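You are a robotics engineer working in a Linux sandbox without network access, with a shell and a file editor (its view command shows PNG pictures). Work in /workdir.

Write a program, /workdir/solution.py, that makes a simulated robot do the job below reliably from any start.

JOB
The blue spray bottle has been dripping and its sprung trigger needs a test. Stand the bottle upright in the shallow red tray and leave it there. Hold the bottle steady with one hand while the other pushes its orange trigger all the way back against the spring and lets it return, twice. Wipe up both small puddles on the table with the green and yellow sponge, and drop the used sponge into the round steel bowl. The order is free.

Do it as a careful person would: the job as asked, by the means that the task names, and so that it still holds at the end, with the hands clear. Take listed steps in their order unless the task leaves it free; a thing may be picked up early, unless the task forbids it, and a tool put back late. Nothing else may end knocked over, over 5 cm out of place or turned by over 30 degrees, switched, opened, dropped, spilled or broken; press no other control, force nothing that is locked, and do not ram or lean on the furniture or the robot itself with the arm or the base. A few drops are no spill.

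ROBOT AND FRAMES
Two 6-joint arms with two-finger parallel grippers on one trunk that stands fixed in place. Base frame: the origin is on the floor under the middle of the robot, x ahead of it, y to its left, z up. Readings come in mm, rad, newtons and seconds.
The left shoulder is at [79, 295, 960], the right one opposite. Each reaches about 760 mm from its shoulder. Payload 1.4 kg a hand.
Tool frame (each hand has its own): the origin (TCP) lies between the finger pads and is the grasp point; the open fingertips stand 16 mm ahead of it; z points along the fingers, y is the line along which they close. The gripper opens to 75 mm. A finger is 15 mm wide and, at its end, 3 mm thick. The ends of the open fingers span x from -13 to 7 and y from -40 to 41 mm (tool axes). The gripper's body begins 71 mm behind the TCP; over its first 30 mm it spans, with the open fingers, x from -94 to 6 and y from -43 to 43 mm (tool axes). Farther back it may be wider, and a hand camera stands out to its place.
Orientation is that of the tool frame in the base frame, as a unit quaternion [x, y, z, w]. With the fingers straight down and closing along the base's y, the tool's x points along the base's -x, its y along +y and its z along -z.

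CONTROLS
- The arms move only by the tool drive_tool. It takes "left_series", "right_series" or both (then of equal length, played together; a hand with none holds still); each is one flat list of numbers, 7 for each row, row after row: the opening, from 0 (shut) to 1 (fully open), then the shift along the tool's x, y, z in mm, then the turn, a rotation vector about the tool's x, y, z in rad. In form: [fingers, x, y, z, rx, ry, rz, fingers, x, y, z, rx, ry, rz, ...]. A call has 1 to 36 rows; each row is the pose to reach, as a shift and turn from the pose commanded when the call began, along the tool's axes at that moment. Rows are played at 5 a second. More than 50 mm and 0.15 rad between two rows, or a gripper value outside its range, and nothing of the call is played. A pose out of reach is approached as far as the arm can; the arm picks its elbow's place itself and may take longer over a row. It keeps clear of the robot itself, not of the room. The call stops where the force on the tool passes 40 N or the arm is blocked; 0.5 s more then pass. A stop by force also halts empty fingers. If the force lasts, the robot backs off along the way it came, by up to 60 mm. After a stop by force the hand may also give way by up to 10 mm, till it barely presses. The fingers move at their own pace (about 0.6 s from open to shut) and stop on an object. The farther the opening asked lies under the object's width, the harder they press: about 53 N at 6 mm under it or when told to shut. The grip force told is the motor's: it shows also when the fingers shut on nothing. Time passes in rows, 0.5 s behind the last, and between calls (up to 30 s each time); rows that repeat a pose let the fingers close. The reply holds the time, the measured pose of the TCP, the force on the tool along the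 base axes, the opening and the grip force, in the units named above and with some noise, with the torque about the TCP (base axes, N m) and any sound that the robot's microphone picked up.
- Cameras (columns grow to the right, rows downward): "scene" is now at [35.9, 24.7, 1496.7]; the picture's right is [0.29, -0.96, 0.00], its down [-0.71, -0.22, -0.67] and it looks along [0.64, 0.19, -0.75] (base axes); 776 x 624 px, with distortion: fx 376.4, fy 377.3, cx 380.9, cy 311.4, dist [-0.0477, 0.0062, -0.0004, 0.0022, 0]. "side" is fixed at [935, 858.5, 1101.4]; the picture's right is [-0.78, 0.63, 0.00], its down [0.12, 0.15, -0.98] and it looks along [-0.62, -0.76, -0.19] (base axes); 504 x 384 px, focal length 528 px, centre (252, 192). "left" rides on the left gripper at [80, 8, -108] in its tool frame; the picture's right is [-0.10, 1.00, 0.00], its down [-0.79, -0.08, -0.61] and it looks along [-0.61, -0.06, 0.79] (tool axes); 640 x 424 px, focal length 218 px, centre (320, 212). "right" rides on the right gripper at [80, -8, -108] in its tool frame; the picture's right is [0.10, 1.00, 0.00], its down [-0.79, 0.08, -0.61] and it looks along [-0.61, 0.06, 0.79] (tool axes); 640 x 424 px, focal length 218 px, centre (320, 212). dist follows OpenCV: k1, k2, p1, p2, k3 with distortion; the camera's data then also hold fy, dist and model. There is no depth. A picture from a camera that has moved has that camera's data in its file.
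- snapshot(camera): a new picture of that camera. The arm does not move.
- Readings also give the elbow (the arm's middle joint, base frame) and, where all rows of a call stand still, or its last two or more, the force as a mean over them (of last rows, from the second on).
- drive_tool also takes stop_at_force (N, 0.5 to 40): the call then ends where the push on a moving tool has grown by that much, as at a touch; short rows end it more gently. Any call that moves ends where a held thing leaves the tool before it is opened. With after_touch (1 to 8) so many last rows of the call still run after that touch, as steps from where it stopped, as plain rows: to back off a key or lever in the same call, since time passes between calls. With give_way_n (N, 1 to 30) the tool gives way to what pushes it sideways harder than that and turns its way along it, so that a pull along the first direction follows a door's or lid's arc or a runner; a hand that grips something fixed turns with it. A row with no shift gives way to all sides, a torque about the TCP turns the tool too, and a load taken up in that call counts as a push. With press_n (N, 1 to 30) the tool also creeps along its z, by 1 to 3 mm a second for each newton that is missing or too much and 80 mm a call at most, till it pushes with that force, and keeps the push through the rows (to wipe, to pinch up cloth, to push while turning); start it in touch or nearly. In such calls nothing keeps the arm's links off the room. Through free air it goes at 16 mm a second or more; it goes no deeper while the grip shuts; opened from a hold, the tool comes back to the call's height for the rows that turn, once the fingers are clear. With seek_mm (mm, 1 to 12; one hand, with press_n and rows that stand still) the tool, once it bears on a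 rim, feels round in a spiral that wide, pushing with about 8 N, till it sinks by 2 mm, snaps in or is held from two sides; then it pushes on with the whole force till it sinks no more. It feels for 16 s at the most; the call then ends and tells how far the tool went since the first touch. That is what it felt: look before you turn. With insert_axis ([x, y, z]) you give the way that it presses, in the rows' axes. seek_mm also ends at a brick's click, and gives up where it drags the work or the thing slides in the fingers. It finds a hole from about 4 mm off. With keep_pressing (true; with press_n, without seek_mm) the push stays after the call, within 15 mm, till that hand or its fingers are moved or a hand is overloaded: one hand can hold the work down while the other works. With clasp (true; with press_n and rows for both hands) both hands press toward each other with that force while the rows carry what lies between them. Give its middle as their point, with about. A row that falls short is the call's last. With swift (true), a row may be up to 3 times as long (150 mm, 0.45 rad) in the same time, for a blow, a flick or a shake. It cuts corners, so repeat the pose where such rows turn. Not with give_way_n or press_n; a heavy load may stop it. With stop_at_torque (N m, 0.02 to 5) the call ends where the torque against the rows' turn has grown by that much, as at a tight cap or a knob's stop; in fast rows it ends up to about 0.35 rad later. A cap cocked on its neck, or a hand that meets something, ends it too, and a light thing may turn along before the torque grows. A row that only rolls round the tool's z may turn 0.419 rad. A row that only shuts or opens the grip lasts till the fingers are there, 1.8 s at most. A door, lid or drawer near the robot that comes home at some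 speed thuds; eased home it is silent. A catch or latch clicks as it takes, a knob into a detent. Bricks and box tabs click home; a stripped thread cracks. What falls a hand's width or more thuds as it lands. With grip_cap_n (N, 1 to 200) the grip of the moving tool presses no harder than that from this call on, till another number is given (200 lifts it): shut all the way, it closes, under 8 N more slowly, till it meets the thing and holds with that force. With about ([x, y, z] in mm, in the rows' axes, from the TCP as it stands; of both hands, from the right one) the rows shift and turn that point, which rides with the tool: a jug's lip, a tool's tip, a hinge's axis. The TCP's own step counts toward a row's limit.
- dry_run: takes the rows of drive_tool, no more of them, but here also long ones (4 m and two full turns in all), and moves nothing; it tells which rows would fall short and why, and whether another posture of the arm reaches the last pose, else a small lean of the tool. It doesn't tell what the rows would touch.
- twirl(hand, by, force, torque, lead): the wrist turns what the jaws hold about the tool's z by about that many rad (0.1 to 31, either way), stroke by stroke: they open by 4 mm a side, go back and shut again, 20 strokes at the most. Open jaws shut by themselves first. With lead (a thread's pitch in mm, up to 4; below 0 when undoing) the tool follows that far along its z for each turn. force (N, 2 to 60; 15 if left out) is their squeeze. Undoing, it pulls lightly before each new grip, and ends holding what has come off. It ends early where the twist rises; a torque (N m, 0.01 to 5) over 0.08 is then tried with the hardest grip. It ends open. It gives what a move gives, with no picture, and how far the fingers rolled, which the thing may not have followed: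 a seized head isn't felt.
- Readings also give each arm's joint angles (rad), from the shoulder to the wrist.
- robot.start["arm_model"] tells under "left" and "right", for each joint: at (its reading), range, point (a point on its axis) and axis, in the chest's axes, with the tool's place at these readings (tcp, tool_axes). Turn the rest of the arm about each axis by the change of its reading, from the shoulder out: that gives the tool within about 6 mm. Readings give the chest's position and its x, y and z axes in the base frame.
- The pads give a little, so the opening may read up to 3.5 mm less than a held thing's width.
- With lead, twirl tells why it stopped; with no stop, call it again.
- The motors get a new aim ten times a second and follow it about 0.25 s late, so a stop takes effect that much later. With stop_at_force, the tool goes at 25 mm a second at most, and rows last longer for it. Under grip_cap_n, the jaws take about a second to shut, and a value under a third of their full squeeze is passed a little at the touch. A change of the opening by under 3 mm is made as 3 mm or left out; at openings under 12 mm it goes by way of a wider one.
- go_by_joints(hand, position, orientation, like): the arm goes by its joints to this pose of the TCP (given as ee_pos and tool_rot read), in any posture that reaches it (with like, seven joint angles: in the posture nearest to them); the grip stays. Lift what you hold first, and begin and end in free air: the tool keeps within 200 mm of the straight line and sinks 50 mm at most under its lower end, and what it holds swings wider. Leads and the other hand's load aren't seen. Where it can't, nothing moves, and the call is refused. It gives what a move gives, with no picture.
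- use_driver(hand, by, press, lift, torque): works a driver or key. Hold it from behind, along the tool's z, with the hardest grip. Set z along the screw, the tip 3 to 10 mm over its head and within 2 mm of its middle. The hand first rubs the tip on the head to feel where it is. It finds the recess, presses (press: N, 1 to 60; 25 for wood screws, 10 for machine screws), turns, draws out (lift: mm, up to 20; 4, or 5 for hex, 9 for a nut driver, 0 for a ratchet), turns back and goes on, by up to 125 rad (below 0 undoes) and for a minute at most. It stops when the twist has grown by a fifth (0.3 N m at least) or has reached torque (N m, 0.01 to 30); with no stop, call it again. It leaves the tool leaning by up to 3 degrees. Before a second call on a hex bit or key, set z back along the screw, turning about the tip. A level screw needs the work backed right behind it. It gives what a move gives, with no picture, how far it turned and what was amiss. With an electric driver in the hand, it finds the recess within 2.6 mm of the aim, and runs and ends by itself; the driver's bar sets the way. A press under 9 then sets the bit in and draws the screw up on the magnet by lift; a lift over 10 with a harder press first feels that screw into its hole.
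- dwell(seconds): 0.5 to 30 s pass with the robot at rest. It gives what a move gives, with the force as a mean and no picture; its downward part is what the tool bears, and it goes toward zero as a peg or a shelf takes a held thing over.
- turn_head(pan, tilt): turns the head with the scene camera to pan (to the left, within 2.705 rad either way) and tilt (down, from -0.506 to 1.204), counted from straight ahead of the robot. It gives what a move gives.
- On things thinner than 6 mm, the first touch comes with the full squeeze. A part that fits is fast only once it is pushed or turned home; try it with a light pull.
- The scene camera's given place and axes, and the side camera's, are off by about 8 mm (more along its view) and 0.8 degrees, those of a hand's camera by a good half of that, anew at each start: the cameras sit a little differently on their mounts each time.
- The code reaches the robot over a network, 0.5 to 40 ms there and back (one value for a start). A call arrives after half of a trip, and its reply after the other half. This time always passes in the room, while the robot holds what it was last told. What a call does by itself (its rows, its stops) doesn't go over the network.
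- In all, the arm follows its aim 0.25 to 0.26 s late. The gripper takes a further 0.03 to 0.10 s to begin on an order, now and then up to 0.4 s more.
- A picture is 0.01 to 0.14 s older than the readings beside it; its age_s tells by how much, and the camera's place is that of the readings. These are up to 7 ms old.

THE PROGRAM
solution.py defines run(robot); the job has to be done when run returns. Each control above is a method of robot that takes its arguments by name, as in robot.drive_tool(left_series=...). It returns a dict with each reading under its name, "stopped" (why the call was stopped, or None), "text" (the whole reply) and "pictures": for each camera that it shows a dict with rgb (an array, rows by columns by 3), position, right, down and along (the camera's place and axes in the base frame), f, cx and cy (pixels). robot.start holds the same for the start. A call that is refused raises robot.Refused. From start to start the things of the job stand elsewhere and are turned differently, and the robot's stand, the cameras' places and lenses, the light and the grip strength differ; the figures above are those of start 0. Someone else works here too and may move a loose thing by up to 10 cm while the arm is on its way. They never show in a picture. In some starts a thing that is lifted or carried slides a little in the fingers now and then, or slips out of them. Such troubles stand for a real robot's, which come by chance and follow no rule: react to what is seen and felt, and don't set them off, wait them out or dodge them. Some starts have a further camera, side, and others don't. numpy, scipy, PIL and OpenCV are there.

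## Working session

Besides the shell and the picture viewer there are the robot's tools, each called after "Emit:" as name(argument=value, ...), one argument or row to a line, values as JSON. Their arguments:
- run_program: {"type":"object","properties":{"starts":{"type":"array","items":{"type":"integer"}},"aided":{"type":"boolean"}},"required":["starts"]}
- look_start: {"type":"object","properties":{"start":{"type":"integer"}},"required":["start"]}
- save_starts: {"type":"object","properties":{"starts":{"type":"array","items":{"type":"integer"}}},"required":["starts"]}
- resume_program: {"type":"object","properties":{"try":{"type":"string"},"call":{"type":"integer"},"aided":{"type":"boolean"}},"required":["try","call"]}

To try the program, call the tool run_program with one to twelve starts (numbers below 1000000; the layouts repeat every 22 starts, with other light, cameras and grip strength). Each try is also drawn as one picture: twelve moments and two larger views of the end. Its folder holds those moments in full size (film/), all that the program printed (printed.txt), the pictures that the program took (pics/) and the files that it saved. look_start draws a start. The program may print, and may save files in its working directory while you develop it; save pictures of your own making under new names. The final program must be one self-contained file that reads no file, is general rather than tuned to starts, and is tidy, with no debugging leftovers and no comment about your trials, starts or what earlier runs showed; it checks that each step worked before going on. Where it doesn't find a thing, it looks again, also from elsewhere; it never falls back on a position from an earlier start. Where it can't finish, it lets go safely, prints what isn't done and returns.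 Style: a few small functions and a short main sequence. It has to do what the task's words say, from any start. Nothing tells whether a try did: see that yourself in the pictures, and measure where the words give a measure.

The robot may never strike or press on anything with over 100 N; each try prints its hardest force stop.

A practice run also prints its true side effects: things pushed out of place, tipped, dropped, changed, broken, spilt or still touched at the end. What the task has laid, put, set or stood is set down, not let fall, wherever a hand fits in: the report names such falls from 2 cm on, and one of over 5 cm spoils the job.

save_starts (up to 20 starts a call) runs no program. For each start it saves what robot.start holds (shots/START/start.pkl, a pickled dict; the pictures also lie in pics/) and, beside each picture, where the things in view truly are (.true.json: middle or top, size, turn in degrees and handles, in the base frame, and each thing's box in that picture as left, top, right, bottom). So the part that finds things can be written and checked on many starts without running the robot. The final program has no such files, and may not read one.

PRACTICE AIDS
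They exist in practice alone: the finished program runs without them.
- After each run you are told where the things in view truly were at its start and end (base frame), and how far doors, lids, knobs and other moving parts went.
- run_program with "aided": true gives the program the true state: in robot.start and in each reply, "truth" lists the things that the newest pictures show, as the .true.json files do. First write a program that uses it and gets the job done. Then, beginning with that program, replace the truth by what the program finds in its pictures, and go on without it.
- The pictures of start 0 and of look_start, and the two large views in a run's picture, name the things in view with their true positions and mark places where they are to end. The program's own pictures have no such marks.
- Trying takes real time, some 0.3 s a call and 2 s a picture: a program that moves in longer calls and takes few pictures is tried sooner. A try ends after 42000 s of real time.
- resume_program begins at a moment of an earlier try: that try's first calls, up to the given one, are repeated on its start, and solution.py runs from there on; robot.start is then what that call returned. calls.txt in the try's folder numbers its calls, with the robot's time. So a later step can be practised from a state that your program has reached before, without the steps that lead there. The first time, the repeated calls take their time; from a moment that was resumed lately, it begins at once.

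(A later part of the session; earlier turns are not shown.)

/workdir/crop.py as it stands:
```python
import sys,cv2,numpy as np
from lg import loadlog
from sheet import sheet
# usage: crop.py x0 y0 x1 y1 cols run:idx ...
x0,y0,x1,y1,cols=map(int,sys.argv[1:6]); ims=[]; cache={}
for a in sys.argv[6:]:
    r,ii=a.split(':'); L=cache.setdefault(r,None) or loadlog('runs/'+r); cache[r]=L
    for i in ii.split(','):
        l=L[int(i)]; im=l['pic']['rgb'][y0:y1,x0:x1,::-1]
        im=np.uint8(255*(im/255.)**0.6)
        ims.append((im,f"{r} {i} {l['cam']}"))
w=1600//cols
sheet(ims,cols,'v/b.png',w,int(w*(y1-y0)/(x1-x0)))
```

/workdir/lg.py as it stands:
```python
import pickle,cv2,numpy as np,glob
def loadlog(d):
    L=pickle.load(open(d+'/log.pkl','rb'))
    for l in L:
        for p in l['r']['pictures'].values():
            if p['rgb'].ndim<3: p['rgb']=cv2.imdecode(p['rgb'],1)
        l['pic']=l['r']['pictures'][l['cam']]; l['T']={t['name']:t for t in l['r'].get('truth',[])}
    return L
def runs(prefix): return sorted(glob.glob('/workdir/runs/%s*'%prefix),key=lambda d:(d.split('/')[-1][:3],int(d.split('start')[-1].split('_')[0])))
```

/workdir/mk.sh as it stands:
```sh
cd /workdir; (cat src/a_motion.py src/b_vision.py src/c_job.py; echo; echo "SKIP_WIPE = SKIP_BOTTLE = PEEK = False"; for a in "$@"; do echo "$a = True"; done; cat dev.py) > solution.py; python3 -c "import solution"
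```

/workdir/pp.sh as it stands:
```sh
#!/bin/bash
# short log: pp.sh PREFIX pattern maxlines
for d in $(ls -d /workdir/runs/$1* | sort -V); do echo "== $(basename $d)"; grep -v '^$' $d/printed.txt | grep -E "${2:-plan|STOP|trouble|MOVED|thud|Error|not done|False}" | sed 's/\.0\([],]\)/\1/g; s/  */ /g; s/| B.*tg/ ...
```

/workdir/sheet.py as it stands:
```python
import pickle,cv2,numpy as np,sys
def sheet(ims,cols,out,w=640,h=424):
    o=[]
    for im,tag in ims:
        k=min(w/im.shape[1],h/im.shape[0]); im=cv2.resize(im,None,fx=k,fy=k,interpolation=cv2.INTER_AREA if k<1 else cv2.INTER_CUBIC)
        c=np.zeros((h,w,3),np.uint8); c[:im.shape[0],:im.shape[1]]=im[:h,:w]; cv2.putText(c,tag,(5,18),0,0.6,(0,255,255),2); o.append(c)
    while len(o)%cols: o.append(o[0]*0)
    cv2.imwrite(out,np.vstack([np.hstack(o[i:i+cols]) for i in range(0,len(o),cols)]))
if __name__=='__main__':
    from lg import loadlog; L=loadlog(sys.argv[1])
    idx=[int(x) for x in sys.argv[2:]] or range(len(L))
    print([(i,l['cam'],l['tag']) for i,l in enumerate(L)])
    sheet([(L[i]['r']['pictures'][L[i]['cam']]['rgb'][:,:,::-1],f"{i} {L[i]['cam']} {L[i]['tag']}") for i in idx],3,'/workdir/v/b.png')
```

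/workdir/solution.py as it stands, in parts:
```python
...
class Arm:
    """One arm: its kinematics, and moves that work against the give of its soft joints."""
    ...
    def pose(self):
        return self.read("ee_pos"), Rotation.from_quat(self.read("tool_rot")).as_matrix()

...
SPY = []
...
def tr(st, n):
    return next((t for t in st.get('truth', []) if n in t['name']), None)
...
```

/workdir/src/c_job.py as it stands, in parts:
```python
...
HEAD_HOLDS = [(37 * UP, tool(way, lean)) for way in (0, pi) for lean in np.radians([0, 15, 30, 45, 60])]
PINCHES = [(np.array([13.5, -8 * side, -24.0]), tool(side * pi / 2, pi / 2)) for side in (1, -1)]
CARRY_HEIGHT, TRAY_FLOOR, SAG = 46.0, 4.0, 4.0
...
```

```bash
cd /workdir && grep -v '^$' runs/020_start18/printed.txt | grep -v SOUND | sed 's/np.float64//g'
```

```text
(13.5, 8, -24) w 40.7 True 20.0 ((0.0), 0) ((2.7), 1) ((1.4), 0)
(13.5, 8, -28) w 33.2 False -0.0 ((1.0), 0) ((2.7), 1) ((3.6), 0)
(13.5, 12, -24) w 29.4 False -0.0 ((0.0), 0) ((1.4), 0) ((3.0), 1)
(13.5, 4, -24) w 41.6 True 20.0 ((1.0), 0) ((2.7), 1) ((2.1), -1)
(13.5, 4, -20) w 46.6 True 20.0 ((0.0), 0) ((1.4), 0) ((1.4), 0)
(13.5, 4, -16) w 49.6 True 20.0 ((1.0), 0) ((1.4), 0) ((1.4), 0)
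(13.5, 4, -12) w 51.9 True 20.0 ((0.0), 0) ((0.0), 0) ((1.8), -1)
(13.5, 0, -20) w 48.3 True 20.0 ((0.0), 0) ((1.3), 1) ((1.3), -1)
(13.5, 0, -16) w 51.9 True 20.0 ((0.0), 0) ((1.0), 1) ((1.0), -1)
(13.5, 8, -20) w 42.6 True 20.0 ((0.0), 0) ((2.2), 0) ((2.2), 0)
(13.5, 8, -16) w 47.0 True 20.0 ((0.0), 0) ((2.2), 0) ((1.4), 0)
(13.5, 8, -12) w 50.2 True 20.0 ((0.0), 0) ((1.3), 1) ((0.8), -1)
(13.5, 12, -16) w 41.6 True 20.0 ((0.0), 0) ((3.0), 1) ((1.4), 0)
  STOP 259 stopped in row 3 (right hand): the held thing left the tool; the commanded pose is now the measured one
(13.5, 16, -16) stopped in row 3 (right hand): the held thing left the tool; the commanded pose is now the measured one
(10, 5, -19) w 48.5 True 20.0 ((0.0), 0) ((1.4), 0) ((2.2), 0)
(17, 5, -19) w 40.9 True 20.0 ((0.0), 0) ((5.2), 1) ((2.1), -1)
(7, 5, -19) w 43.5 True 20.0 ((1.0), 0) ((0.8), 1) ((2.1), -1)
(20, 5, -19) w 41.2 True 20.0 ((0.0), 0) ((3.5), 1) ((1.3), -1)
(13.5, -4, -19) w 51.4 True 20.0 ((0.0), 0) ((1.4), 0) ((1.4), 0)
calls 353 real 614
```

Emit:
resume_program(
  try="019_start251",
  call=69,
  aided=true,
)

```text
start 251: the program ran to its end; ended at 444 s after 362 calls; force stops 0; side effects: spray is still touched; picture: runs/021_start251/film.png
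truly, at the start (base frame, mm): spray bottle middle [501.0, -222.0, 872.0], turned 71.0 degrees; red scrap tray middle [385.0, -79.0, 771.0], turned 15.0 degrees; glass cleaner bottle trigger middle [492.0, -251.0, 940.0], turned to -0.0 degrees (shut 0.0, open 20.0); sponge middle [393.0, 215.0, 776.0]; rinse bowl middle [446.0, 374.0, 791.0], turned -161.0 degrees; steel dish middle [450.0, -550.0, 771.0], turned -90.0 degrees; pierced flasher leaf middle [451.0, -550.0, 765.0], turned -88.0 degrees; spoilt leaf middle [380.0, -61.0, 765.0], turned -152.0 degrees; spoilt leaf middle [390.0, -96.0, 765.0], turned 23.0 degrees
truly, at the end (base frame, mm): spray bottle middle [511.0, -225.0, 873.0], turned 71.0 degrees; red scrap tray middle [385.0, -79.0, 771.0], turned 15.0 degrees; glass cleaner bottle trigger middle [499.0, -253.0, 941.0], turned to -0.0 degrees (shut 0.0, open 20.0); sponge middle [446.0, 382.0, 781.0]; rinse bowl middle [446.0, 374.0, 791.0], turned -161.0 degrees; spoilt leaf middle [390.0, -96.0, 765.0], turned 23.0 degrees; spoilt leaf middle [380.0, -61.0, 765.0], turned -152.0 degrees; marker cap middle [675.0, -96.0, 780.0], turned -169.0 degrees; marker pen middle [666.0, -44.0, 779.0], turned -169.0 degrees; marked disc middle [750.0, -250.0, 773.0], turned -90.0 degrees; teak board middle [750.0, -165.0, 766.0], turned -90.0 degrees; soldering iron middle [762.0, -397.0, 782.0], turned -90.0 degrees; green disc middle [805.0, -55.0, 773.0], turned -78.0 degrees; steel dish middle [450.0, -550.0, 771.0], turned -90.0 degrees; pierced flasher leaf middle [451.0, -550.0, 765.0], turned -88.0 degrees; iron stand middle [645.0, -555.0, 787.0], turned -90.0 degrees
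truly, parts that move: glass cleaner bottle trigger turns from 0 (shut) to 20 (open) degrees: -0 at the start, -0 to 20 on the way, -0 at the end
```

```bash
cd /workdir && grep -v '^$' runs/021_start251/printed.txt | grep -v SOUND | sed 's/np.float64//g'; grep -h "pinch" runs/01[369]*/printed.txt | grep -v "tg -0" | awk '{print $5, $6, $7}' | sort | uniq -c | sort -k3 | awk '{printf "%s/%s/%s ", $2,$3,$4}'
```

```text
(13.5, 8, -24) w 42.0 True 20.0 ((0.0), 0) ((1.0), 0) ((3.0), 0)
  STOP 34 stopped in row 1 (left hand): the held thing left the tool; the commanded pose is now the measured one
(13.5, 8, -28) stopped in row 1 (left hand): the held thing left the tool; the commanded pose is now the measured one
  STOP 50 stopped in row 1 (left hand): the held thing left the tool; the commanded pose is now the measured one
(13.5, 12, -24) stopped in row 1 (left hand): the held thing left the tool; the commanded pose is now the measured one
(13.5, 4, -24) w 42.3 True 20.0 ((0.0), 0) ((1.0), 0) ((3.0), 0)
(13.5, 4, -20) w 45.9 True 20.0 ((0.0), 0) ((3.2), 0) ((3.2), 0)
(13.5, 4, -16) w 51.5 True 20.0 ((0.0), 0) ((0.2), 1) ((2.0), 0)
(13.5, 4, -12) w 52.5 True 20.0 ((0.0), 0) ((1.0), 0) ((2.0), 0)
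(13.5, 0, -20) w 50.0 True 20.0 ((1.0), 0) ((1.0), 0) ((2.0), 0)
(13.5, 0, -16) w 51.9 True 20.0 ((0.0), 0) ((1.0), 0) ((2.0), 0)
(13.5, 8, -20) w 42.2 True 20.0 ((1.0), 0) ((1.1), -1) ((2.1), 1)
(13.5, 8, -16) w 49.6 True 20.0 ((0.0), 0) ((1.0), 0) ((1.0), 0)
(13.5, 8, -12) w 51.0 True 20.0 ((0.0), 0) ((1.4), 0) ((2.0), 0)
(13.5, 12, -16) w 43.5 True 20.0 ((0.0), 0) ((2.2), 0) ((2.2), 0)
(13.5, 16, -16) w 41.7 True 20.0 ((0.0), 0) ((3.2), 0) ((3.0), 0)
(10, 5, -19) w 45.7 True 20.0 ((1.0), 0) ((0.0), 0) ((2.2), 0)
(17, 5, -19) w 48.5 True 20.0 ((1.0), 0) ((2.2), 0) ((1.0), 0)
(7, 5, -19) w 28.1 False -0.0 ((17.4), -1) ((7.3), 1) ((2.0), 0)
(20, 5, -19) w 50.3 True 20.0 ((0.0), 0) ((2.0), 0) ((1.0), 0)
(13.5, -4, -19) w 51.3 True 20.0 ((0.0), 0) ((1.0), 0) ((2.2), 0)
calls 362 real 624
43.5/29.9/True 43.7/30.7/True 47.9/30.7/True 42.6/31.2/True 50.0/31.3/True 47.1/31.6/True 49.0/31.8/True 42.3/31.9/True 49.6/32.0/True 42.8/32.3/True 49.1/32.6/True 42.3/32.8/True 43.6/32.8/True 47.0/33.0/True 48.9/33.1/True 43.0/33.4/True 42.8/33.7/True 47.8/33.8/True 49.1/33.9/True 42.6/34.0/True 42.8/34.0/True 48.2/34.1/True 48.8/34.1/True 41.1/34.2/True 42.0/34.5/True 49.6/34.5/True 47.9/34.7/True 46.8/34.8/True 42.0/34.9/True 42.8/34.9/True 42.3/35.3/True 41.4/35.9/True 48.4/36.0/True 52.1/36.2/True 42.4/36.4/True 42.2/36.5/True 49.4/36.7/True 44.8/36.8/True 42.5/37.4/True 42.7/38.4/True 43.0/38.7/True 42.9/39.2/| 47.3/39.4/| 45.0/39.6/True 47.3/41.1/| 44.2/42.1/| 
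```

```bash
cd /workdir && sed -i 's/np.array(\[13.5, -8 \* side, -24.0\])/np.array([14.5, -4 * side, -18.0])/' src/c_job.py && grep -n "^PINCHES" src/c_job.py && bash mk.sh
grep -h "strokes\|take" runs/019_start19/printed.txt
```

```text
219:PINCHES = [(np.array([14.5, -4 * side, -18.0]), tool(side * pi / 2, pi / 2)) for side in (1, -1)]
c7 p4 t6 take 44 0.75 193.8
c21 p6 t25 strokes -50 0 7.8
c32 p6 t44 strokes -20 0 6.2
```

Emit:
run_program(
  starts=[1008,1009,1003,1012,1013,1014,1017,1018,1020,1023,1026,1032],
)

```text
start 1008: the program ran to its end; ended at 306 s after 253 calls; force stops 0; side effects: none; picture: runs/022_start1008/film.png
truly, at the start (base frame, mm): spray bottle middle [407.0, -364.0, 872.0], turned -103.0 degrees; red scrap tray middle [460.0, -197.0, 771.0], turned 108.0 degrees; glass cleaner bottle trigger middle [413.0, -334.0, 940.0], turned to -0.0 degrees (shut 0.0, open 20.0); sponge middle [317.0, 162.0, 776.0]; rinse bowl middle [435.0, 378.0, 791.0], turned -118.0 degrees; spoilt leaf middle [442.0, -203.0, 765.0], turned -59.0 degrees; spoilt leaf middle [476.0, -192.0, 765.0], turned 116.0 degrees; marker cap middle [625.0, -96.0, 780.0], turned -169.0 degrees; marker pen middle [616.0, -44.0, 779.0], turned -169.0 degrees
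truly, at the end (base frame, mm): spray bottle middle [473.0, -211.0, 877.0], turned 109.0 degrees; red scrap tray middle [460.0, -197.0, 771.0], turned 108.0 degrees; glass cleaner bottle trigger middle [483.0, -240.0, 945.0], turned to -0.0 degrees (shut 0.0, open 20.0); sponge middle [434.0, 379.0, 780.0]; rinse bowl middle [435.0, 378.0, 791.0], turned -118.0 degrees; steel dish middle [400.0, -550.0, 771.0], turned -90.0 degrees; pierced flasher leaf middle [401.0, -550.0, 765.0], turned -88.0 degrees; spoilt leaf middle [442.0, -203.0, 764.0], turned -59.0 degrees; spoilt leaf middle [476.0, -192.0, 764.0], turned 116.0 degrees
truly, parts that move: glass cleaner bottle trigger turns from 0 (shut) to 20 (open) degrees: -0 at the start, -0 to 20 on the way, -0 at the end; right tackle box latch turns from 0 (shut) to 80 (open) degrees: -0 at the start, -0 to -0 on the way, -0 at the end; left tackle box latch turns from 0 (shut) to 80 (open) degrees: -0 at the start, -0 to -0 on the way, -0 at the end

start 1009: the program ran to its end; ended at 174 s after 142 calls; force stops 0; side effects: none; picture: runs/022_start1009/film.png
truly, at the start (base frame, mm): spray bottle middle [464.0, -419.0, 872.0], turned 60.0 degrees; red scrap tray middle [547.0, -185.0, 771.0], turned -149.0 degrees; glass cleaner bottle trigger middle [448.0, -446.0, 940.0], turned to -0.0 degrees (shut 0.0, open 20.0); sponge middle [473.0, 81.0, 776.0]; rinse bowl middle [521.0, 329.0, 791.0], turned 88.0 degrees; spoilt leaf middle [538.0, -170.0, 765.0], turned -141.0 degrees; steel dish middle [550.0, -650.0, 771.0], turned -90.0 degrees; pierced flasher leaf middle [551.0, -650.0, 765.0], turned -88.0 degrees
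truly, at the end (base frame, mm): spray bottle middle [544.0, -189.0, 877.0], turned 30.0 degrees; red scrap tray middle [547.0, -190.0, 771.0], turned -151.0 degrees; glass cleaner bottle trigger middle [517.0, -204.0, 945.0], turned to -0.0 degrees (shut 0.0, open 20.0); sponge middle [526.0, 338.0, 782.0]; rinse bowl middle [521.0, 329.0, 791.0], turned 88.0 degrees
truly, parts that move: glass cleaner bottle trigger turns from 0 (shut) to 20 (open) degrees: -0 at the start, -0 to 20 on the way, -0 at the end; left tackle box latch turns from 0 (shut) to 80 (open) degrees: -0 at the start, -0 to -0 on the way, -0 at the end

start 1003: the program ran to its end; ended at 232 s after 198 calls; force stops 0; side effects: none; picture: runs/022_start1003/film.png
truly, at the start (base frame, mm): spray bottle middle [452.0, -385.0, 872.0], turned -31.0 degrees; red scrap tray middle [497.0, -189.0, 771.0], turned -58.0 degrees; glass cleaner bottle trigger middle [425.0, -369.0, 940.0], turned to -0.0 degrees (shut 0.0, open 20.0); sponge middle [373.0, 118.0, 776.0]; rinse bowl middle [427.0, 381.0, 791.0], turned 8.0 degrees; spoilt leaf middle [482.0, -198.0, 765.0], turned -50.0 degrees; spoilt leaf middle [513.0, -179.0, 765.0], turned 136.0 degrees; marker pen middle [666.0, -94.0, 779.0], turned -169.0 degrees; marker cap middle [675.0, -146.0, 780.0], turned -169.0 degrees
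truly, at the end (base frame, mm): spray bottle middle [498.0, -191.0, 877.0], turned -59.0 degrees; red scrap tray middle [497.0, -189.0, 771.0], turned -58.0 degrees; glass cleaner bottle trigger middle [482.0, -165.0, 945.0], turned to -0.0 degrees (shut 0.0, open 20.0); sponge middle [429.0, 379.0, 780.0]; rinse bowl middle [427.0, 381.0, 791.0], turned 8.0 degrees; steel dish middle [450.0, -600.0, 771.0], turned -90.0 degrees; pierced flasher leaf middle [451.0, -600.0, 765.0], turned -88.0 degrees; spoilt leaf middle [482.0, -198.0, 764.0], turned -50.0 degrees
truly, parts that move: glass cleaner bottle trigger turns from 0 (shut) to 20 (open) degrees: -0 at the start, -0 to 20 on the way, -0 at the end

start 1012: the program ran to its end; ended at 173 s after 151 calls; force stops 0; side effects: none; picture: runs/022_start1012/film.png
truly, at the start (base frame, mm): spray bottle middle [420.0, -103.0, 872.0], turned -177.0 degrees; red scrap tray middle [555.0, -55.0, 771.0], turned -110.0 degrees; glass cleaner bottle trigger middle [451.0, -101.0, 940.0], turned to -0.0 degrees (shut 0.0, open 20.0); sponge middle [469.0, 268.0, 776.0]; rinse bowl middle [536.0, 453.0, 791.0], turned 124.0 degrees; steel dish middle [500.0, -500.0, 771.0], turned -90.0 degrees; pierced flasher leaf middle [501.0, -500.0, 765.0], turned -88.0 degrees; spoilt leaf middle [539.0, -49.0, 765.0], turned -102.0 degrees
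truly, at the end (base frame, mm): spray bottle middle [564.0, -46.0, 877.0], turned -112.0 degrees; red scrap tray middle [555.0, -55.0, 771.0], turned -110.0 degrees; glass cleaner bottle trigger middle [576.0, -17.0, 945.0], turned to -0.0 degrees (shut 0.0, open 20.0); sponge middle [537.0, 462.0, 781.0]; rinse bowl middle [536.0, 453.0, 791.0], turned 124.0 degrees; steel dish middle [500.0, -500.0, 771.0], turned -90.0 degrees; pierced flasher leaf middle [501.0, -500.0, 765.0], turned -88.0 degrees
truly, parts that move: glass cleaner bottle trigger turns from 0 (shut) to 20 (open) degrees: -0 at the start, -0 to 20 on the way, -0 at the end; right tackle box latch turns from 0 (shut) to 80 (open) degrees: -0 at the start, -0 to -0 on the way, -0 at the end; left tackle box latch turns from 0 (shut) to 80 (open) degrees: -0 at the start, -0 to -0 on the way, -0 at the end

start 1013: the program ran to its end; ended at 196 s after 170 calls; force stops 0; side effects: rinse bowl was pushed out of place; picture: runs/022_start1013/film.png
truly, at the start (base frame, mm): spray bottle middle [453.0, -205.0, 872.0], turned -164.0 degrees; red scrap tray middle [473.0, -83.0, 771.0], turned 156.0 degrees; glass cleaner bottle trigger middle [483.0, -196.0, 940.0], turned to -0.0 degrees (shut 0.0, open 20.0); sponge middle [405.0, 180.0, 776.0]; rinse bowl middle [435.0, 344.0, 791.0], turned 175.0 degrees; steel dish middle [450.0, -550.0, 771.0], turned -90.0 degrees; pierced flasher leaf middle [451.0, -550.0, 765.0], turned -88.0 degrees; spoilt leaf middle [480.0, -67.0, 765.0], turned 164.0 degrees; spoilt leaf middle [466.0, -100.0, 765.0], turned -11.0 degrees
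truly, at the end (base frame, mm): spray bottle middle [484.0, -88.0, 877.0], turned 157.0 degrees; red scrap tray middle [473.0, -83.0, 771.0], turned 156.0 degrees; glass cleaner bottle trigger middle [512.0, -100.0, 945.0], turned to -0.0 degrees (shut 0.0, open 20.0); sponge middle [583.0, 359.0, 781.0]; rinse bowl middle [578.0, 358.0, 791.0], turned -160.0 degrees; steel dish middle [450.0, -550.0, 771.0], turned -90.0 degrees; pierced flasher leaf middle [451.0, -550.0, 765.0], turned -88.0 degrees
truly, parts that move: glass cleaner bottle trigger turns from 0 (shut) to 20 (open) degrees: -0 at the start, -0 to 20 on the way, -0 at the end; left tackle box latch turns from 0 (shut) to 80 (open) degrees: -0 at the start, -0 to -0 on the way, -0 at the end; right tackle box latch turns from 0 (shut) to 80 (open) degrees: -0 at the start, -0 to -0 on the way, -0 at the end

start 1014: the program ran to its end; ended at 168 s after 142 calls; force stops 0; side effects: none; picture: runs/022_start1014/film.png
truly, at the start (base frame, mm): spray bottle middle [516.0, -228.0, 872.0], turned 164.0 degrees; red scrap tray middle [507.0, -100.0, 771.0], turned -159.0 degrees; glass cleaner bottle trigger middle [546.0, -236.0, 940.0], turned to -0.0 degrees (shut 0.0, open 20.0); sponge middle [356.0, 116.0, 776.0]; rinse bowl middle [442.0, 424.0, 791.0], turned -62.0 degrees; steel dish middle [450.0, -550.0, 771.0], turned -90.0 degrees; pierced flasher leaf middle [451.0, -550.0, 765.0], turned -88.0 degrees; spoilt leaf middle [501.0, -84.0, 765.0], turned -151.0 degrees; spoilt leaf middle [514.0, -117.0, 765.0], turned 34.0 degrees
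truly, at the end (base frame, mm): spray bottle middle [526.0, -83.0, 877.0], turned -158.0 degrees; red scrap tray middle [508.0, -100.0, 771.0], turned -159.0 degrees; glass cleaner bottle trigger middle [554.0, -71.0, 945.0], turned to -0.0 degrees (shut 0.0, open 20.0); sponge middle [449.0, 413.0, 782.0]; rinse bowl middle [442.0, 424.0, 791.0], turned -62.0 degrees; steel dish middle [450.0, -550.0, 771.0], turned -90.0 degrees; pierced flasher leaf middle [451.0, -550.0, 765.0], turned -88.0 degrees
truly, parts that move: glass cleaner bottle trigger turns from 0 (shut) to 20 (open) degrees: -0 at the start, -0 to 20 on the way, -0 at the end; left tackle box latch turns from 0 (shut) to 80 (open) degrees: -0 at the start, -0 to -0 on the way, -0 at the end

start 1017: the program ran to its end; ended at 225 s after 202 calls; force stops 0; side effects: none; picture: runs/022_start1017/film.png
truly, at the start (base frame, mm): spray bottle middle [444.0, -352.0, 872.0], turned -89.0 degrees; red scrap tray middle [435.0, -86.0, 771.0], turned 141.0 degrees; glass cleaner bottle trigger middle [444.0, -321.0, 940.0], turned to -0.0 degrees (shut 0.0, open 20.0); sponge middle [422.0, 163.0, 776.0]; rinse bowl middle [501.0, 357.0, 791.0], turned 170.0 degrees; steel dish middle [450.0, -550.0, 771.0], turned -90.0 degrees; pierced flasher leaf middle [451.0, -550.0, 765.0], turned -88.0 degrees; spoilt leaf middle [446.0, -73.0, 765.0], turned 149.0 degrees; spoilt leaf middle [424.0, -101.0, 765.0], turned -26.0 degrees
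truly, at the end (base frame, mm): spray bottle middle [433.0, -86.0, 877.0], turned -43.0 degrees; red scrap tray middle [435.0, -86.0, 771.0], turned 141.0 degrees; glass cleaner bottle trigger middle [410.0, -65.0, 945.0], turned to -0.0 degrees (shut 0.0, open 20.0); sponge middle [498.0, 355.0, 780.0]; rinse bowl middle [501.0, 357.0, 791.0], turned 170.0 degrees; steel dish middle [450.0, -550.0, 771.0], turned -90.0 degrees; pierced flasher leaf middle [451.0, -550.0, 765.0], turned -88.0 degrees
truly, parts that move: glass cleaner bottle trigger turns from 0 (shut) to 20 (open) degrees: -0 at the start, -0 to 20 on the way, -0 at the end

start 1018: the program ran to its end; ended at 176 s after 141 calls; force stops 0; side effects: none; picture: runs/022_start1018/film.png
truly, at the start (base frame, mm): spray bottle middle [368.0, -321.0, 872.0], turned 87.0 degrees; red scrap tray middle [373.0, -153.0, 771.0], turned 162.0 degrees; glass cleaner bottle trigger middle [366.0, -351.0, 940.0], turned to -0.0 degrees (shut 0.0, open 20.0); sponge middle [388.0, 119.0, 776.0]; rinse bowl middle [410.0, 340.0, 791.0], turned 168.0 degrees; spoilt leaf middle [367.0, -171.0, 765.0], turned -5.0 degrees; spoilt leaf middle [378.0, -137.0, 765.0], turned 170.0 degrees; marker pen middle [616.0, -94.0, 779.0], turned -169.0 degrees; marker cap middle [625.0, -146.0, 780.0], turned -169.0 degrees; rough flasher leaf middle [615.0, 234.0, 761.0], turned -70.0 degrees; smooth flasher leaf middle [625.0, 306.0, 761.0], turned -98.0 degrees
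truly, at the end (base frame, mm): spray bottle middle [378.0, -148.0, 877.0], turned -8.0 degrees; red scrap tray middle [374.0, -152.0, 771.0], turned 161.0 degrees; glass cleaner bottle trigger middle [348.0, -143.0, 945.0], turned to -0.0 degrees (shut 0.0, open 20.0); sponge middle [412.0, 353.0, 782.0]; rinse bowl middle [410.0, 340.0, 791.0], turned 168.0 degrees; steel dish middle [400.0, -600.0, 771.0], turned -90.0 degrees; pierced flasher leaf middle [401.0, -600.0, 765.0], turned -88.0 degrees; spoilt leaf middle [368.0, -170.0, 764.0], turned -5.0 degrees; spoilt leaf middle [379.0, -136.0, 764.0], turned 169.0 degrees
truly, parts that move: glass cleaner bottle trigger turns from 0 (shut) to 20 (open) degrees: -0 at the start, -0 to 20 on the way, -0 at the end; left tackle box latch turns from 0 (shut) to 80 (open) degrees: -0 at the start, -0 to -0 on the way, -0 at the end

start 1020: the program ran to its end; ended at 174 s after 142 calls; force stops 0; side effects: none; picture: runs/022_start1020/film.png
truly, at the start (base frame, mm): spray bottle middle [440.0, -346.0, 872.0], turned 66.0 degrees; red scrap tray middle [410.0, -84.0, 771.0], turned -11.0 degrees; glass cleaner bottle trigger middle [427.0, -374.0, 940.0], turned to -0.0 degrees (shut 0.0, open 20.0); sponge middle [389.0, 169.0, 776.0]; rinse bowl middle [454.0, 399.0, 791.0], turned -176.0 degrees; spoilt leaf middle [407.0, -101.0, 765.0], turned -3.0 degrees; spoilt leaf middle [413.0, -66.0, 765.0], turned -178.0 degrees; marker cap middle [675.0, -96.0, 780.0], turned -169.0 degrees; marker pen middle [666.0, -44.0, 779.0], turned -169.0 degrees
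truly, at the end (base frame, mm): spray bottle middle [409.0, -84.0, 877.0], turned -11.0 degrees; red scrap tray middle [410.0, -84.0, 771.0], turned -11.0 degrees; glass cleaner bottle trigger middle [379.0, -78.0, 945.0], turned to -0.0 degrees (shut 0.0, open 20.0); sponge middle [459.0, 402.0, 781.0]; rinse bowl middle [454.0, 399.0, 791.0], turned -176.0 degrees; steel dish middle [450.0, -550.0, 771.0], turned -90.0 degrees; pierced flasher leaf middle [451.0, -550.0, 765.0], turned -88.0 degrees; spoilt leaf middle [407.0, -101.0, 764.0], turned -3.0 degrees
truly, parts that move: glass cleaner bottle trigger turns from 0 (shut) to 20 (open) degrees: -0 at the start, -0 to 20 on the way, -0 at the end; left tackle box latch turns from 0 (shut) to 80 (open) degrees: -0 at the start, -0 to -0 on the way, -0 at the end

start 1023: the program ran to its end; ended at 181 s after 151 calls; force stops 0; side effects: none; picture: runs/022_start1023/film.png
truly, at the start (base frame, mm): spray bottle middle [434.0, -348.0, 872.0], turned -13.0 degrees; red scrap tray middle [391.0, -81.0, 771.0], turned 85.0 degrees; glass cleaner bottle trigger middle [404.0, -341.0, 940.0], turned to -0.0 degrees (shut 0.0, open 20.0); sponge middle [445.0, 199.0, 776.0]; rinse bowl middle [459.0, 372.0, 791.0], turned -92.0 degrees; steel dish middle [450.0, -550.0, 771.0], turned -90.0 degrees; spoilt leaf middle [372.0, -80.0, 765.0], turned -82.0 degrees; pierced flasher leaf middle [451.0, -550.0, 765.0], turned -88.0 degrees; spoilt leaf middle [408.0, -83.0, 765.0], turned 93.0 degrees
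truly, at the end (base frame, mm): spray bottle middle [393.0, -91.0, 877.0], turned 84.0 degrees; red scrap tray middle [391.0, -81.0, 771.0], turned 85.0 degrees; glass cleaner bottle trigger middle [390.0, -121.0, 945.0], turned to -0.0 degrees (shut 0.0, open 20.0); sponge middle [466.0, 374.0, 803.0]; rinse bowl middle [496.0, 379.0, 791.0], turned -95.0 degrees; steel dish middle [450.0, -550.0, 771.0], turned -90.0 degrees; pierced flasher leaf middle [451.0, -550.0, 765.0], turned -88.0 degrees
truly, parts that move: glass cleaner bottle trigger turns from 0 (shut) to 20 (open) degrees: -0 at the start, -0 to 20 on the way, -0 at the end

start 1026: the program ran to its end; ended at 114 s after 77 calls; force stops 0; side effects: none; picture: runs/022_start1026/film.png
truly, at the start (base frame, mm): spray bottle middle [469.0, -279.0, 872.0], turned 2.0 degrees; red scrap tray middle [572.0, -72.0, 771.0], turned -94.0 degrees; glass cleaner bottle trigger middle [439.0, -280.0, 940.0], turned to -0.0 degrees (shut 0.0, open 20.0); sponge middle [420.0, 203.0, 776.0]; rinse bowl middle [460.0, 445.0, 791.0], turned 8.0 degrees; steel dish middle [500.0, -550.0, 771.0], turned -90.0 degrees; pierced flasher leaf middle [501.0, -550.0, 765.0], turned -88.0 degrees; spoilt leaf middle [555.0, -71.0, 765.0], turned -86.0 degrees
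truly, at the end (base frame, mm): spray bottle middle [469.0, -279.0, 872.0], turned 2.0 degrees; red scrap tray middle [565.0, -87.0, 771.0], turned -82.0 degrees; glass cleaner bottle trigger middle [439.0, -280.0, 940.0], turned to -0.0 degrees (shut 0.0, open 20.0); sponge middle [463.0, 443.0, 780.0]; rinse bowl middle [460.0, 445.0, 791.0], turned 8.0 degrees; steel dish middle [500.0, -550.0, 771.0], turned -90.0 degrees; pierced flasher leaf middle [501.0, -550.0, 765.0], turned -88.0 degrees
truly, parts that move: glass cleaner bottle trigger turns from 0 (shut) to 20 (open) degrees: -0 at the start, -0 to -0 on the way, -0 at the end

start 1032: the program ran to its end; ended at 165 s after 138 calls; force stops 0; side effects: none; picture: runs/022_start1032/film.png
truly, at the start (base frame, mm): spray bottle middle [513.0, -359.0, 872.0], turned 0.0 degrees; red scrap tray middle [488.0, -134.0, 771.0], turned -160.0 degrees; glass cleaner bottle trigger middle [483.0, -359.0, 940.0], turned to -0.0 degrees (shut 0.0, open 20.0); sponge middle [444.0, 143.0, 776.0]; rinse bowl middle [423.0, 363.0, 791.0], turned -28.0 degrees; steel dish middle [450.0, -600.0, 771.0], turned -90.0 degrees; pierced flasher leaf middle [451.0, -600.0, 765.0], turned -88.0 degrees; spoilt leaf middle [482.0, -118.0, 765.0], turned -152.0 degrees; spoilt leaf middle [495.0, -152.0, 765.0], turned 33.0 degrees
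truly, at the end (base frame, mm): spray bottle middle [497.0, -133.0, 877.0], turned 19.0 degrees; red scrap tray middle [490.0, -133.0, 771.0], turned -161.0 degrees; glass cleaner bottle trigger middle [468.0, -143.0, 945.0], turned to -0.0 degrees (shut 0.0, open 20.0); sponge middle [415.0, 365.0, 782.0]; rinse bowl middle [423.0, 363.0, 791.0], turned -28.0 degrees; steel dish middle [450.0, -600.0, 771.0], turned -90.0 degrees; pierced flasher leaf middle [451.0, -600.0, 765.0], turned -88.0 degrees
truly, parts that move: glass cleaner bottle trigger turns from 0 (shut) to 20 (open) degrees: -0 at the start, -0 to 20 on the way, -0 at the end
```

```bash
cd /workdir && for s in 1013 1023; do ./pp.sh 022_start$s "take|strokes|bowl|left|trouble|STOP|thud|wet" 16 | grep -v "reach left"; done; ./pp.sh 022_start1026 . 40;  ./pp.sh 022_start1008 "plan|trouble|STOP|thud|down|foot" 30
```

```text
== 022_start1013
c7 p4 t6 wet [array([453.6, 53.3, 760 ]), array([554.1, 182.7, 760 ])] bowl [440 346 760]
c7 p4 t6 take 274 0.35 45.6
c18 p6 t22 strokes -92 0 4.7
c27 p6 t37 strokes 2 0 4.4
c44 p7 t62 bowl [440 346 760] None (np.float64(0.3914235023955709), np.float64(0.32101690187931625))
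c48 p8 t66 left []
c53 p9 t72 wet [] bowl [586 362 760]
c53 p9 t72 take 1 0.35 7.0
c70 p12 t92 bowl [586 362 760] [582 360 760] (np.float64(0.49479375081207017), np.float64(0.46463319688605625))
c73 p13 t95 left []
c78 p14 t102 wet [] bowl [586 362 760]
== 022_start1023
c7 p4 t6 wet [array([447.2, 48 , 760 ]), array([547.6, 179.2, 760 ])] bowl [456 372 760]
c7 p4 t6 take 284 0.35 38.8
c19 p6 t24 strokes -93 0 6.1
c26 p6 t38 strokes 1 0 1.4
c44 p7 t66 bowl [456 372 760] None (np.float64(0.44465765942775437), np.float64(0.40276478630332074))
c50 p8 t71 left []
c55 p9 t77 wet [] bowl [492 382 760]
== 022_start1026
c7 p4 t6 wet [array([605.2, 171.5, 760 ]), array([505.2, 39.8, 760 ])] bowl [462 436 760]
c7 p4 t6 take 65 0.55 11.0
c9 p5 t10 reach left [-5 6.9 0 ] [-1.7 1.1 -1.6] 0.53
c12 p6 t13 reach left [ 0.4 -0 -0.2] [-0.2 -0 0.1] 0.47
c17 p6 t17 reached [-0 0.7 1 ]
c18 p6 t21 strokes -13 0 1.6
c28 p6 t39 strokes -60 0 5.2
c49 p7 t69 bowl [462 436 760] [460 432 760] (np.float64(0.47094716691030086), np.float64(0.41258030720696615))
c56 p8 t75 left []
c61 p9 t82 wet [] bowl [464 438 760]
c62 p10 t82 bottle [ 482.3 -288.8 930 ] -178 tray [571 -96.2 760 ] 98
trouble: the bottle or the tray is out of reach
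c63 p11 t82 bottle [ 482.2 -288.9 930 ] -179 tray [571 -96.2 760 ] 98
trouble: the bottle or the tray is out of reach
c64 p12 t82 bottle [ 482.2 -288.7 930 ] -178 tray [571 -96.2 760 ] 98
trouble: the bottle or the tray is out of reach
c65 p13 t82 bottle [ 482.2 -288.7 930 ] -178 tray [571 -96.2 760 ] 98
trouble: the bottle or the tray is out of reach
c66 p14 t82 bottle [ 482.1 -288.7 930 ] -178 tray [571 -96.2 760 ] 98
trouble: the bottle or the tray is out of reach
c67 p15 t82 bottle [ 482.2 -288.6 930 ] -178 tray [571 -96.2 760 ] 98
trouble: the bottle or the tray is out of reach
c68 p16 t82 bottle [ 482.2 -288.6 930 ] -178 tray [571 -96.2 760 ] 98
trouble: the bottle or the tray is out of reach
c69 p17 t82 bottle [ 482.2 -288.7 930 ] -178 tray [571 -96.2 760 ] 98
trouble: the bottle or the tray is out of reach
c70 p18 t82 bottle [ 482 -288.7 930 ] -178 tray [571 -96.2 760 ] 98
trouble: the bottle or the tray is out of reach
c71 p19 t82 bottle [ 482.2 -288.5 930 ] -178 tray [571 -96.2 760 ] 98
trouble: the bottle or the tray is out of reach
c72 p20 t82 bottle [ 482.2 -288.6 930 ] -178 tray [571 -96.2 760 ] 98
trouble: the bottle or the tray is out of reach
c73 p21 t82 bottle [ 482.1 -288.7 930 ] -178 tray [571 -96.2 760 ] 98
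trouble: the bottle or the tray is out of reach
c74 p22 t82 bottle [ 482.3 -288.8 930 ] -178 tray [571 -96.2 760 ] 98
trouble: the bottle or the tray is out of reach
c75 p23 t82 bottle [ 482.2 -288.6 930 ] -178 tray [571 -96.2 760 ] 98
trouble: the bottle or the tray is out of reach
c76 p24 t82 bottle [ 482.1 -288.5 930 ] -178 tray [571 -96.2 760 ] 98
trouble: the bottle or the tray is out of reach
== 022_start1008
c57 p10 t80 plan right hold 2 twist 4 to [404 24 930] 20 spot first 2.1 299
trouble: the hand did not get to its place
c91 p15 t123 down [-0.1 -0.3 -0.8 -1.6] [-1.1 0.6 -1.6]
c97 p16 t136 plan right hold 3 twist 0 to [408 92 930] 0 spot None 1.17 299
c143 p30 t178 down [49.3 44.4 27 17.6 9.4 5.6 4.6 4.3 4.3] [-0.4 -0.6 4.3]
c148 p31 t186 plan left hold 4 twist 0 to [ 459.1 -181.6 934 ] -71 tray first 0.16 119
 STOP 198 stopped in row 1 (left hand): the held thing left the tool; the commanded pose is now the measured one
trouble: stopped in row 1 (left hand): the held thing left the tool; the commanded pose is now the measured one
c203 p41 t251 plan left hold 4 twist 0 to [ 459.1 -181.6 934 ] -71 tray None 0.0 119
c236 p53 t282 foot 18.0 [ 15.9 -8.9 -52.4] [-0.1 -0 1.4]
c238 p54 t284 foot 6.2 [ 1.4 2.2 -41.3] [-1.1 -1.3 0.3]
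c239 p55 t284 foot 7.1 [ 1.1 2.2 -41.1] [-1.1 -1.6 0.4]
c240 p56 t284 foot 7.2 [ 0.9 2.2 -40.9] [-1.1 -1.7 0.4]
c241 p57 t284 foot 7.0 [ 0.8 1.4 -40.8] [-0.8 -1.7 0.5]
c242 p58 t284 foot 6.6 [ 0.6 1.5 -40.6] [-0.8 -1.7 0.6]
c247 p58 t296 down [40.6 25.6 10.4 10.7 10.1 9.9] [ 1.1 -0.7 9.9]
```

```bash
cd /workdir && python3 crop.py 60 120 460 400 4 022_start1013:3,6,7,8 022_start1023:3,6,7,8 022_start1026:3,6,7,8
```

```text
(no output)
```

View /workdir/v/b.png

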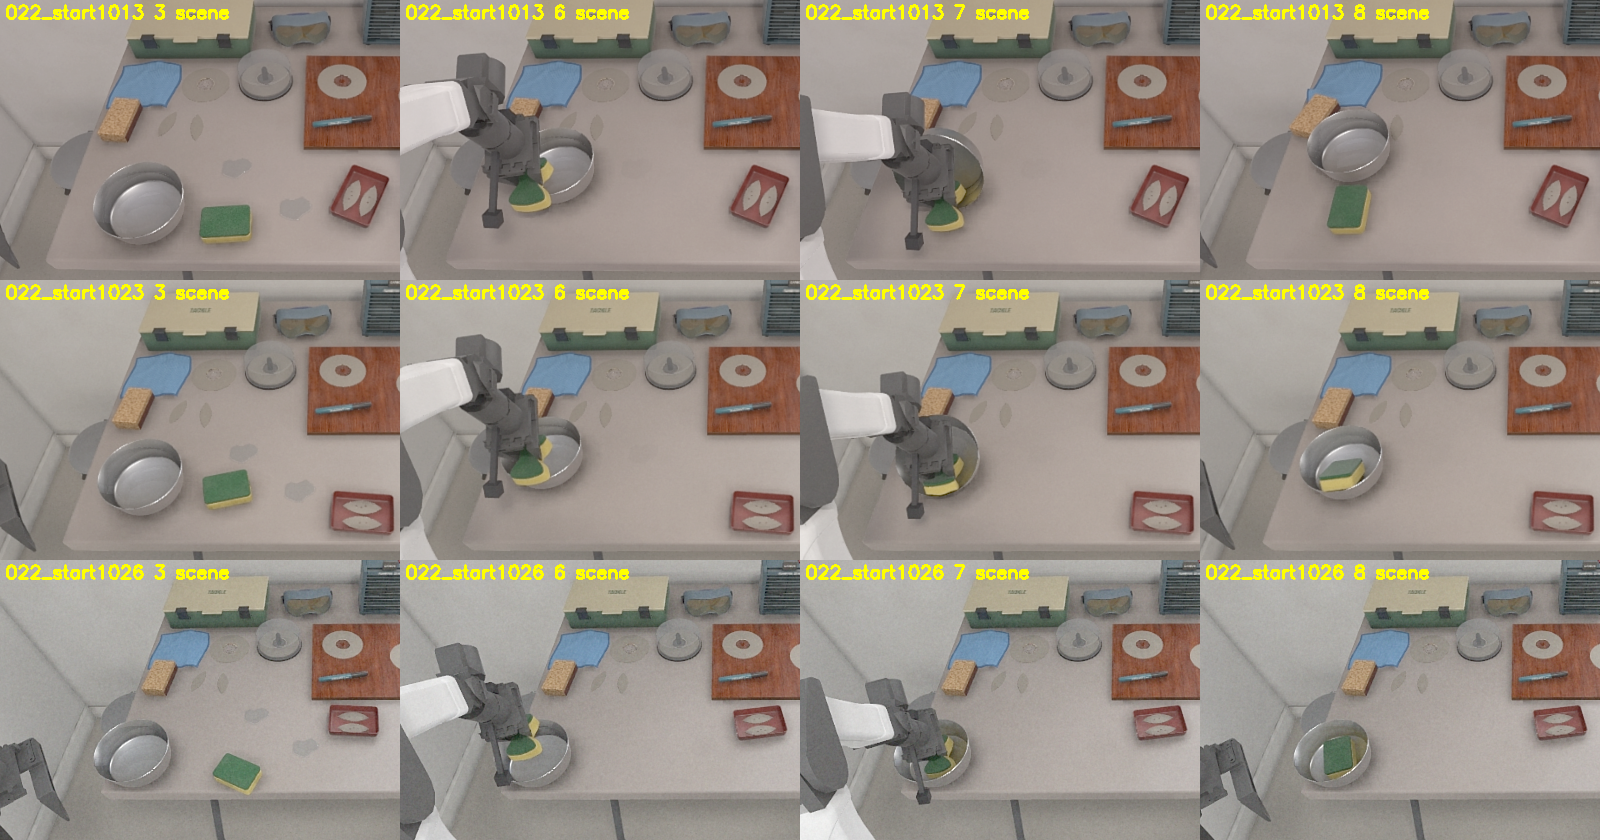

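```bash
cd /workdir && ls runs/022_start1013/film; sed -n 7,50p runs/022_start1013/calls.txt | awk '{printf "%s:%s ", $1,$2}'; cat > exp_replay.py <<'EOF'
_play = Arm.play
def play(self, poses, **o):
    _play(self, poses, **o)
    if self.hand == 'left' and SPY[0].n > 8:
        r = SPY[0].robot.snapshot(camera='scene'); b = tr(r, 'bowl'); t = tr(r, 'red scrap')
        print('   ', SPY[0].n, round(r['time_s']), self.pose[0], round(np.degrees(atan2(-self.pose[1][0,1], self.pose[1][1,1]))), 'bowl', b and b['centre'], 'tray', t and t['centre'])
Arm.play = play
EOF
bash mk.sh SKIP_BOTTLE; cat exp_replay.py >> solution.py
```

```text
00_0s.png
01_11s.png
02_37s.png
03_55s.png
04_66s.png
05_83s.png
06_95s.png
07_109s.png
08_129s.png
09_155s.png
10_180s.png
11_196s.png
7:6.0 8:11.0 9:11.0 10:12.8 11:13.5 12:13.5 13:14.8 14:15.5 15:16.3 16:17.1 17:17.8 18:22.1 19:24.2 20:24.9 21:25.8 22:26.8 23:27.7 24:29.4 25:30.1 26:31.2 27:37.1 28:39.2 29:40.3 30:41.6 31:42.9 32:44.0 33:45.1 34:46.2 35:48.0 36:49.1 37:55.0 38:56.9 39:58.0 40:59.2 41:60.3 42:61.4 43:62.5 44:62.5 45:63.6 46:64.4 47:65.9 48:65.9 49:67.5 50:68.4 
```

Emit:
run_program(
  starts=[1013,1023,1026],
  aided=true,
)

```text
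start 1013: the program ran to its end; ended at 12 s after 11 calls; force stops 0; side effects: sponge was laid on the spill, not wiped over it; picture: runs/023_start1013/film.png
truly, at the start (base frame, mm): spray bottle middle [453.0, -205.0, 872.0], turned -164.0 degrees; red scrap tray middle [473.0, -83.0, 771.0], turned 156.0 degrees; glass cleaner bottle trigger middle [483.0, -196.0, 940.0], turned to -0.0 degrees (shut 0.0, open 20.0); sponge middle [405.0, 180.0, 776.0]; rinse bowl middle [435.0, 344.0, 791.0], turned 175.0 degrees; steel dish middle [450.0, -550.0, 771.0], turned -90.0 degrees; pierced flasher leaf middle [451.0, -550.0, 765.0], turned -88.0 degrees; spoilt leaf middle [480.0, -67.0, 765.0], turned 164.0 degrees; spoilt leaf middle [466.0, -100.0, 765.0], turned -11.0 degrees
truly, at the end (base frame, mm): spray bottle middle [453.0, -205.0, 872.0], turned -164.0 degrees; red scrap tray middle [473.0, -83.0, 771.0], turned 156.0 degrees; glass cleaner bottle trigger middle [483.0, -196.0, 940.0], turned to -0.0 degrees (shut 0.0, open 20.0); sponge middle [405.0, 180.0, 776.0]; rinse bowl middle [435.0, 344.0, 791.0], turned 175.0 degrees; spoilt leaf middle [480.0, -67.0, 765.0], turned 164.0 degrees; rough flasher leaf middle [665.0, 284.0, 761.0], turned -70.0 degrees; spoilt leaf middle [466.0, -100.0, 765.0], turned -11.0 degrees; smooth flasher leaf middle [675.0, 356.0, 761.0], turned -98.0 degrees; marker pen middle [666.0, -44.0, 779.0], turned -169.0 degrees; steel dish middle [450.0, -550.0, 771.0], turned -90.0 degrees; pierced flasher leaf middle [451.0, -550.0, 765.0], turned -88.0 degrees; sanding block middle [675.0, 460.0, 776.0], turned -6.0 degrees; marker cap middle [675.0, -96.0, 780.0], turned -169.0 degrees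; spindle cover middle [815.0, 135.0, 788.0], turned -90.0 degrees; blank disc middle [805.0, 285.0, 761.0], turned -50.0 degrees
truly, parts that move: glass cleaner bottle trigger turns from 0 (shut) to 20 (open) degrees: -0 at the start, -0 to -0 on the way, -0 at the end

start 1023: the program ran to its end; ended at 13 s after 11 calls; force stops 0; side effects: sponge was laid on the spill, not wiped over it; picture: runs/023_start1023/film.png
truly, at the start (base frame, mm): spray bottle middle [434.0, -348.0, 872.0], turned -13.0 degrees; red scrap tray middle [391.0, -81.0, 771.0], turned 85.0 degrees; glass cleaner bottle trigger middle [404.0, -341.0, 940.0], turned to -0.0 degrees (shut 0.0, open 20.0); sponge middle [445.0, 199.0, 776.0]; rinse bowl middle [459.0, 372.0, 791.0], turned -92.0 degrees; steel dish middle [450.0, -550.0, 771.0], turned -90.0 degrees; spoilt leaf middle [372.0, -80.0, 765.0], turned -82.0 degrees; pierced flasher leaf middle [451.0, -550.0, 765.0], turned -88.0 degrees; spoilt leaf middle [408.0, -83.0, 765.0], turned 93.0 degrees
truly, at the end (base frame, mm): spray bottle middle [434.0, -348.0, 872.0], turned -13.0 degrees; red scrap tray middle [391.0, -81.0, 771.0], turned 85.0 degrees; glass cleaner bottle trigger middle [404.0, -341.0, 940.0], turned to -0.0 degrees (shut 0.0, open 20.0); sponge middle [445.0, 199.0, 776.0]; rinse bowl middle [459.0, 372.0, 791.0], turned -92.0 degrees; rough flasher leaf middle [665.0, 284.0, 761.0], turned -70.0 degrees; smooth flasher leaf middle [675.0, 356.0, 761.0], turned -98.0 degrees; spoilt leaf middle [408.0, -83.0, 765.0], turned 93.0 degrees; spoilt leaf middle [372.0, -80.0, 765.0], turned -82.0 degrees; marker pen middle [666.0, -44.0, 779.0], turned -169.0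 degrees; sanding block middle [675.0, 460.0, 776.0], turned -6.0 degrees; blank disc middle [805.0, 285.0, 761.0], turned -50.0 degrees; steel dish middle [450.0, -550.0, 771.0], turned -90.0 degrees; pierced flasher leaf middle [451.0, -550.0, 765.0], turned -88.0 degrees; spindle cover middle [815.0, 135.0, 788.0], turned -90.0 degrees; spare disc middle [815.0, 135.0, 771.0], turned -16.0 degrees
truly, parts that move: glass cleaner bottle trigger turns from 0 (shut) to 20 (open) degrees: -0 at the start, -0 to -0 on the way, -0 at the end

start 1026: the program ran to its end; ended at 12 s after 11 calls; force stops 0; side effects: sponge was laid on the spill, not wiped over it; picture: runs/023_start1026/film.png
truly, at the start (base frame, mm): spray bottle middle [469.0, -279.0, 872.0], turned 2.0 degrees; red scrap tray middle [572.0, -72.0, 771.0], turned -94.0 degrees; glass cleaner bottle trigger middle [439.0, -280.0, 940.0], turned to -0.0 degrees (shut 0.0, open 20.0); sponge middle [420.0, 203.0, 776.0]; rinse bowl middle [460.0, 445.0, 791.0], turned 8.0 degrees; steel dish middle [500.0, -550.0, 771.0], turned -90.0 degrees; pierced flasher leaf middle [501.0, -550.0, 765.0], turned -88.0 degrees; spoilt leaf middle [555.0, -71.0, 765.0], turned -86.0 degrees
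truly, at the end (base frame, mm): spray bottle middle [469.0, -279.0, 872.0], turned 2.0 degrees; red scrap tray middle [572.0, -72.0, 771.0], turned -94.0 degrees; glass cleaner bottle trigger middle [439.0, -280.0, 940.0], turned to -0.0 degrees (shut 0.0, open 20.0); sponge middle [420.0, 203.0, 776.0]; rinse bowl middle [460.0, 445.0, 791.0], turned 8.0 degrees; spoilt leaf middle [555.0, -71.0, 765.0], turned -86.0 degrees; spoilt leaf middle [591.0, -73.0, 765.0], turned 100.0 degrees; rough flasher leaf middle [715.0, 284.0, 761.0], turned -70.0 degrees; smooth flasher leaf middle [725.0, 356.0, 761.0], turned -98.0 degrees; marker pen middle [716.0, -44.0, 779.0], turned -169.0 degrees; steel dish middle [500.0, -550.0, 771.0], turned -90.0 degrees; pierced flasher leaf middle [501.0, -550.0, 765.0], turned -88.0 degrees; marker cap middle [725.0, -96.0, 780.0], turned -169.0 degrees; sanding block middle [725.0, 460.0, 776.0], turned -6.0 degrees
truly, parts that move: glass cleaner bottle trigger turns from 0 (shut) to 20 (open) degrees: -0 at the start, -0 to -0 on the way, -0 at the end
```

```bash
cd /workdir && grep -v '^$' runs/023_start1013/printed.txt | tail -5; sed -i "s/round(np.degrees(atan2(-self.pose\[1\]\[0,1\], self.pose\[1\]\[1,1\])))/round(np.degrees(atan2(-self.pose[1][0,1], self.pose[1][1,1])))/; s/r\['time_s'\]/SPY[0].st['time_s']/" exp_replay.py; bash mk.sh SKIP_BOTTLE; cat exp_replay.py >> solution.py; python3 - <<'EOF'
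import cv2,numpy as np
ims=[cv2.imread(f'/workdir/runs/022_start1013/film/{n}') for n in ('01_11s.png','02_37s.png','03_55s.png')]
print(ims[0].shape); cv2.imwrite('/workdir/v/b.png',np.hstack(ims))
EOF
```

```text
  File "solution.py", line 1108, in play
    print('   ', SPY[0].n, round(r['time_s']), self.pose[0], round(np.degrees(atan2(-self.pose[1][0,1], self.pose[1][1,1]))), 'bowl', b and b['centre'], 'tray', t and t['centre'])
                                 ~^^^^^^^^^^
KeyError: 'time_s'
calls 10 real 20
(400, 640, 3)
```

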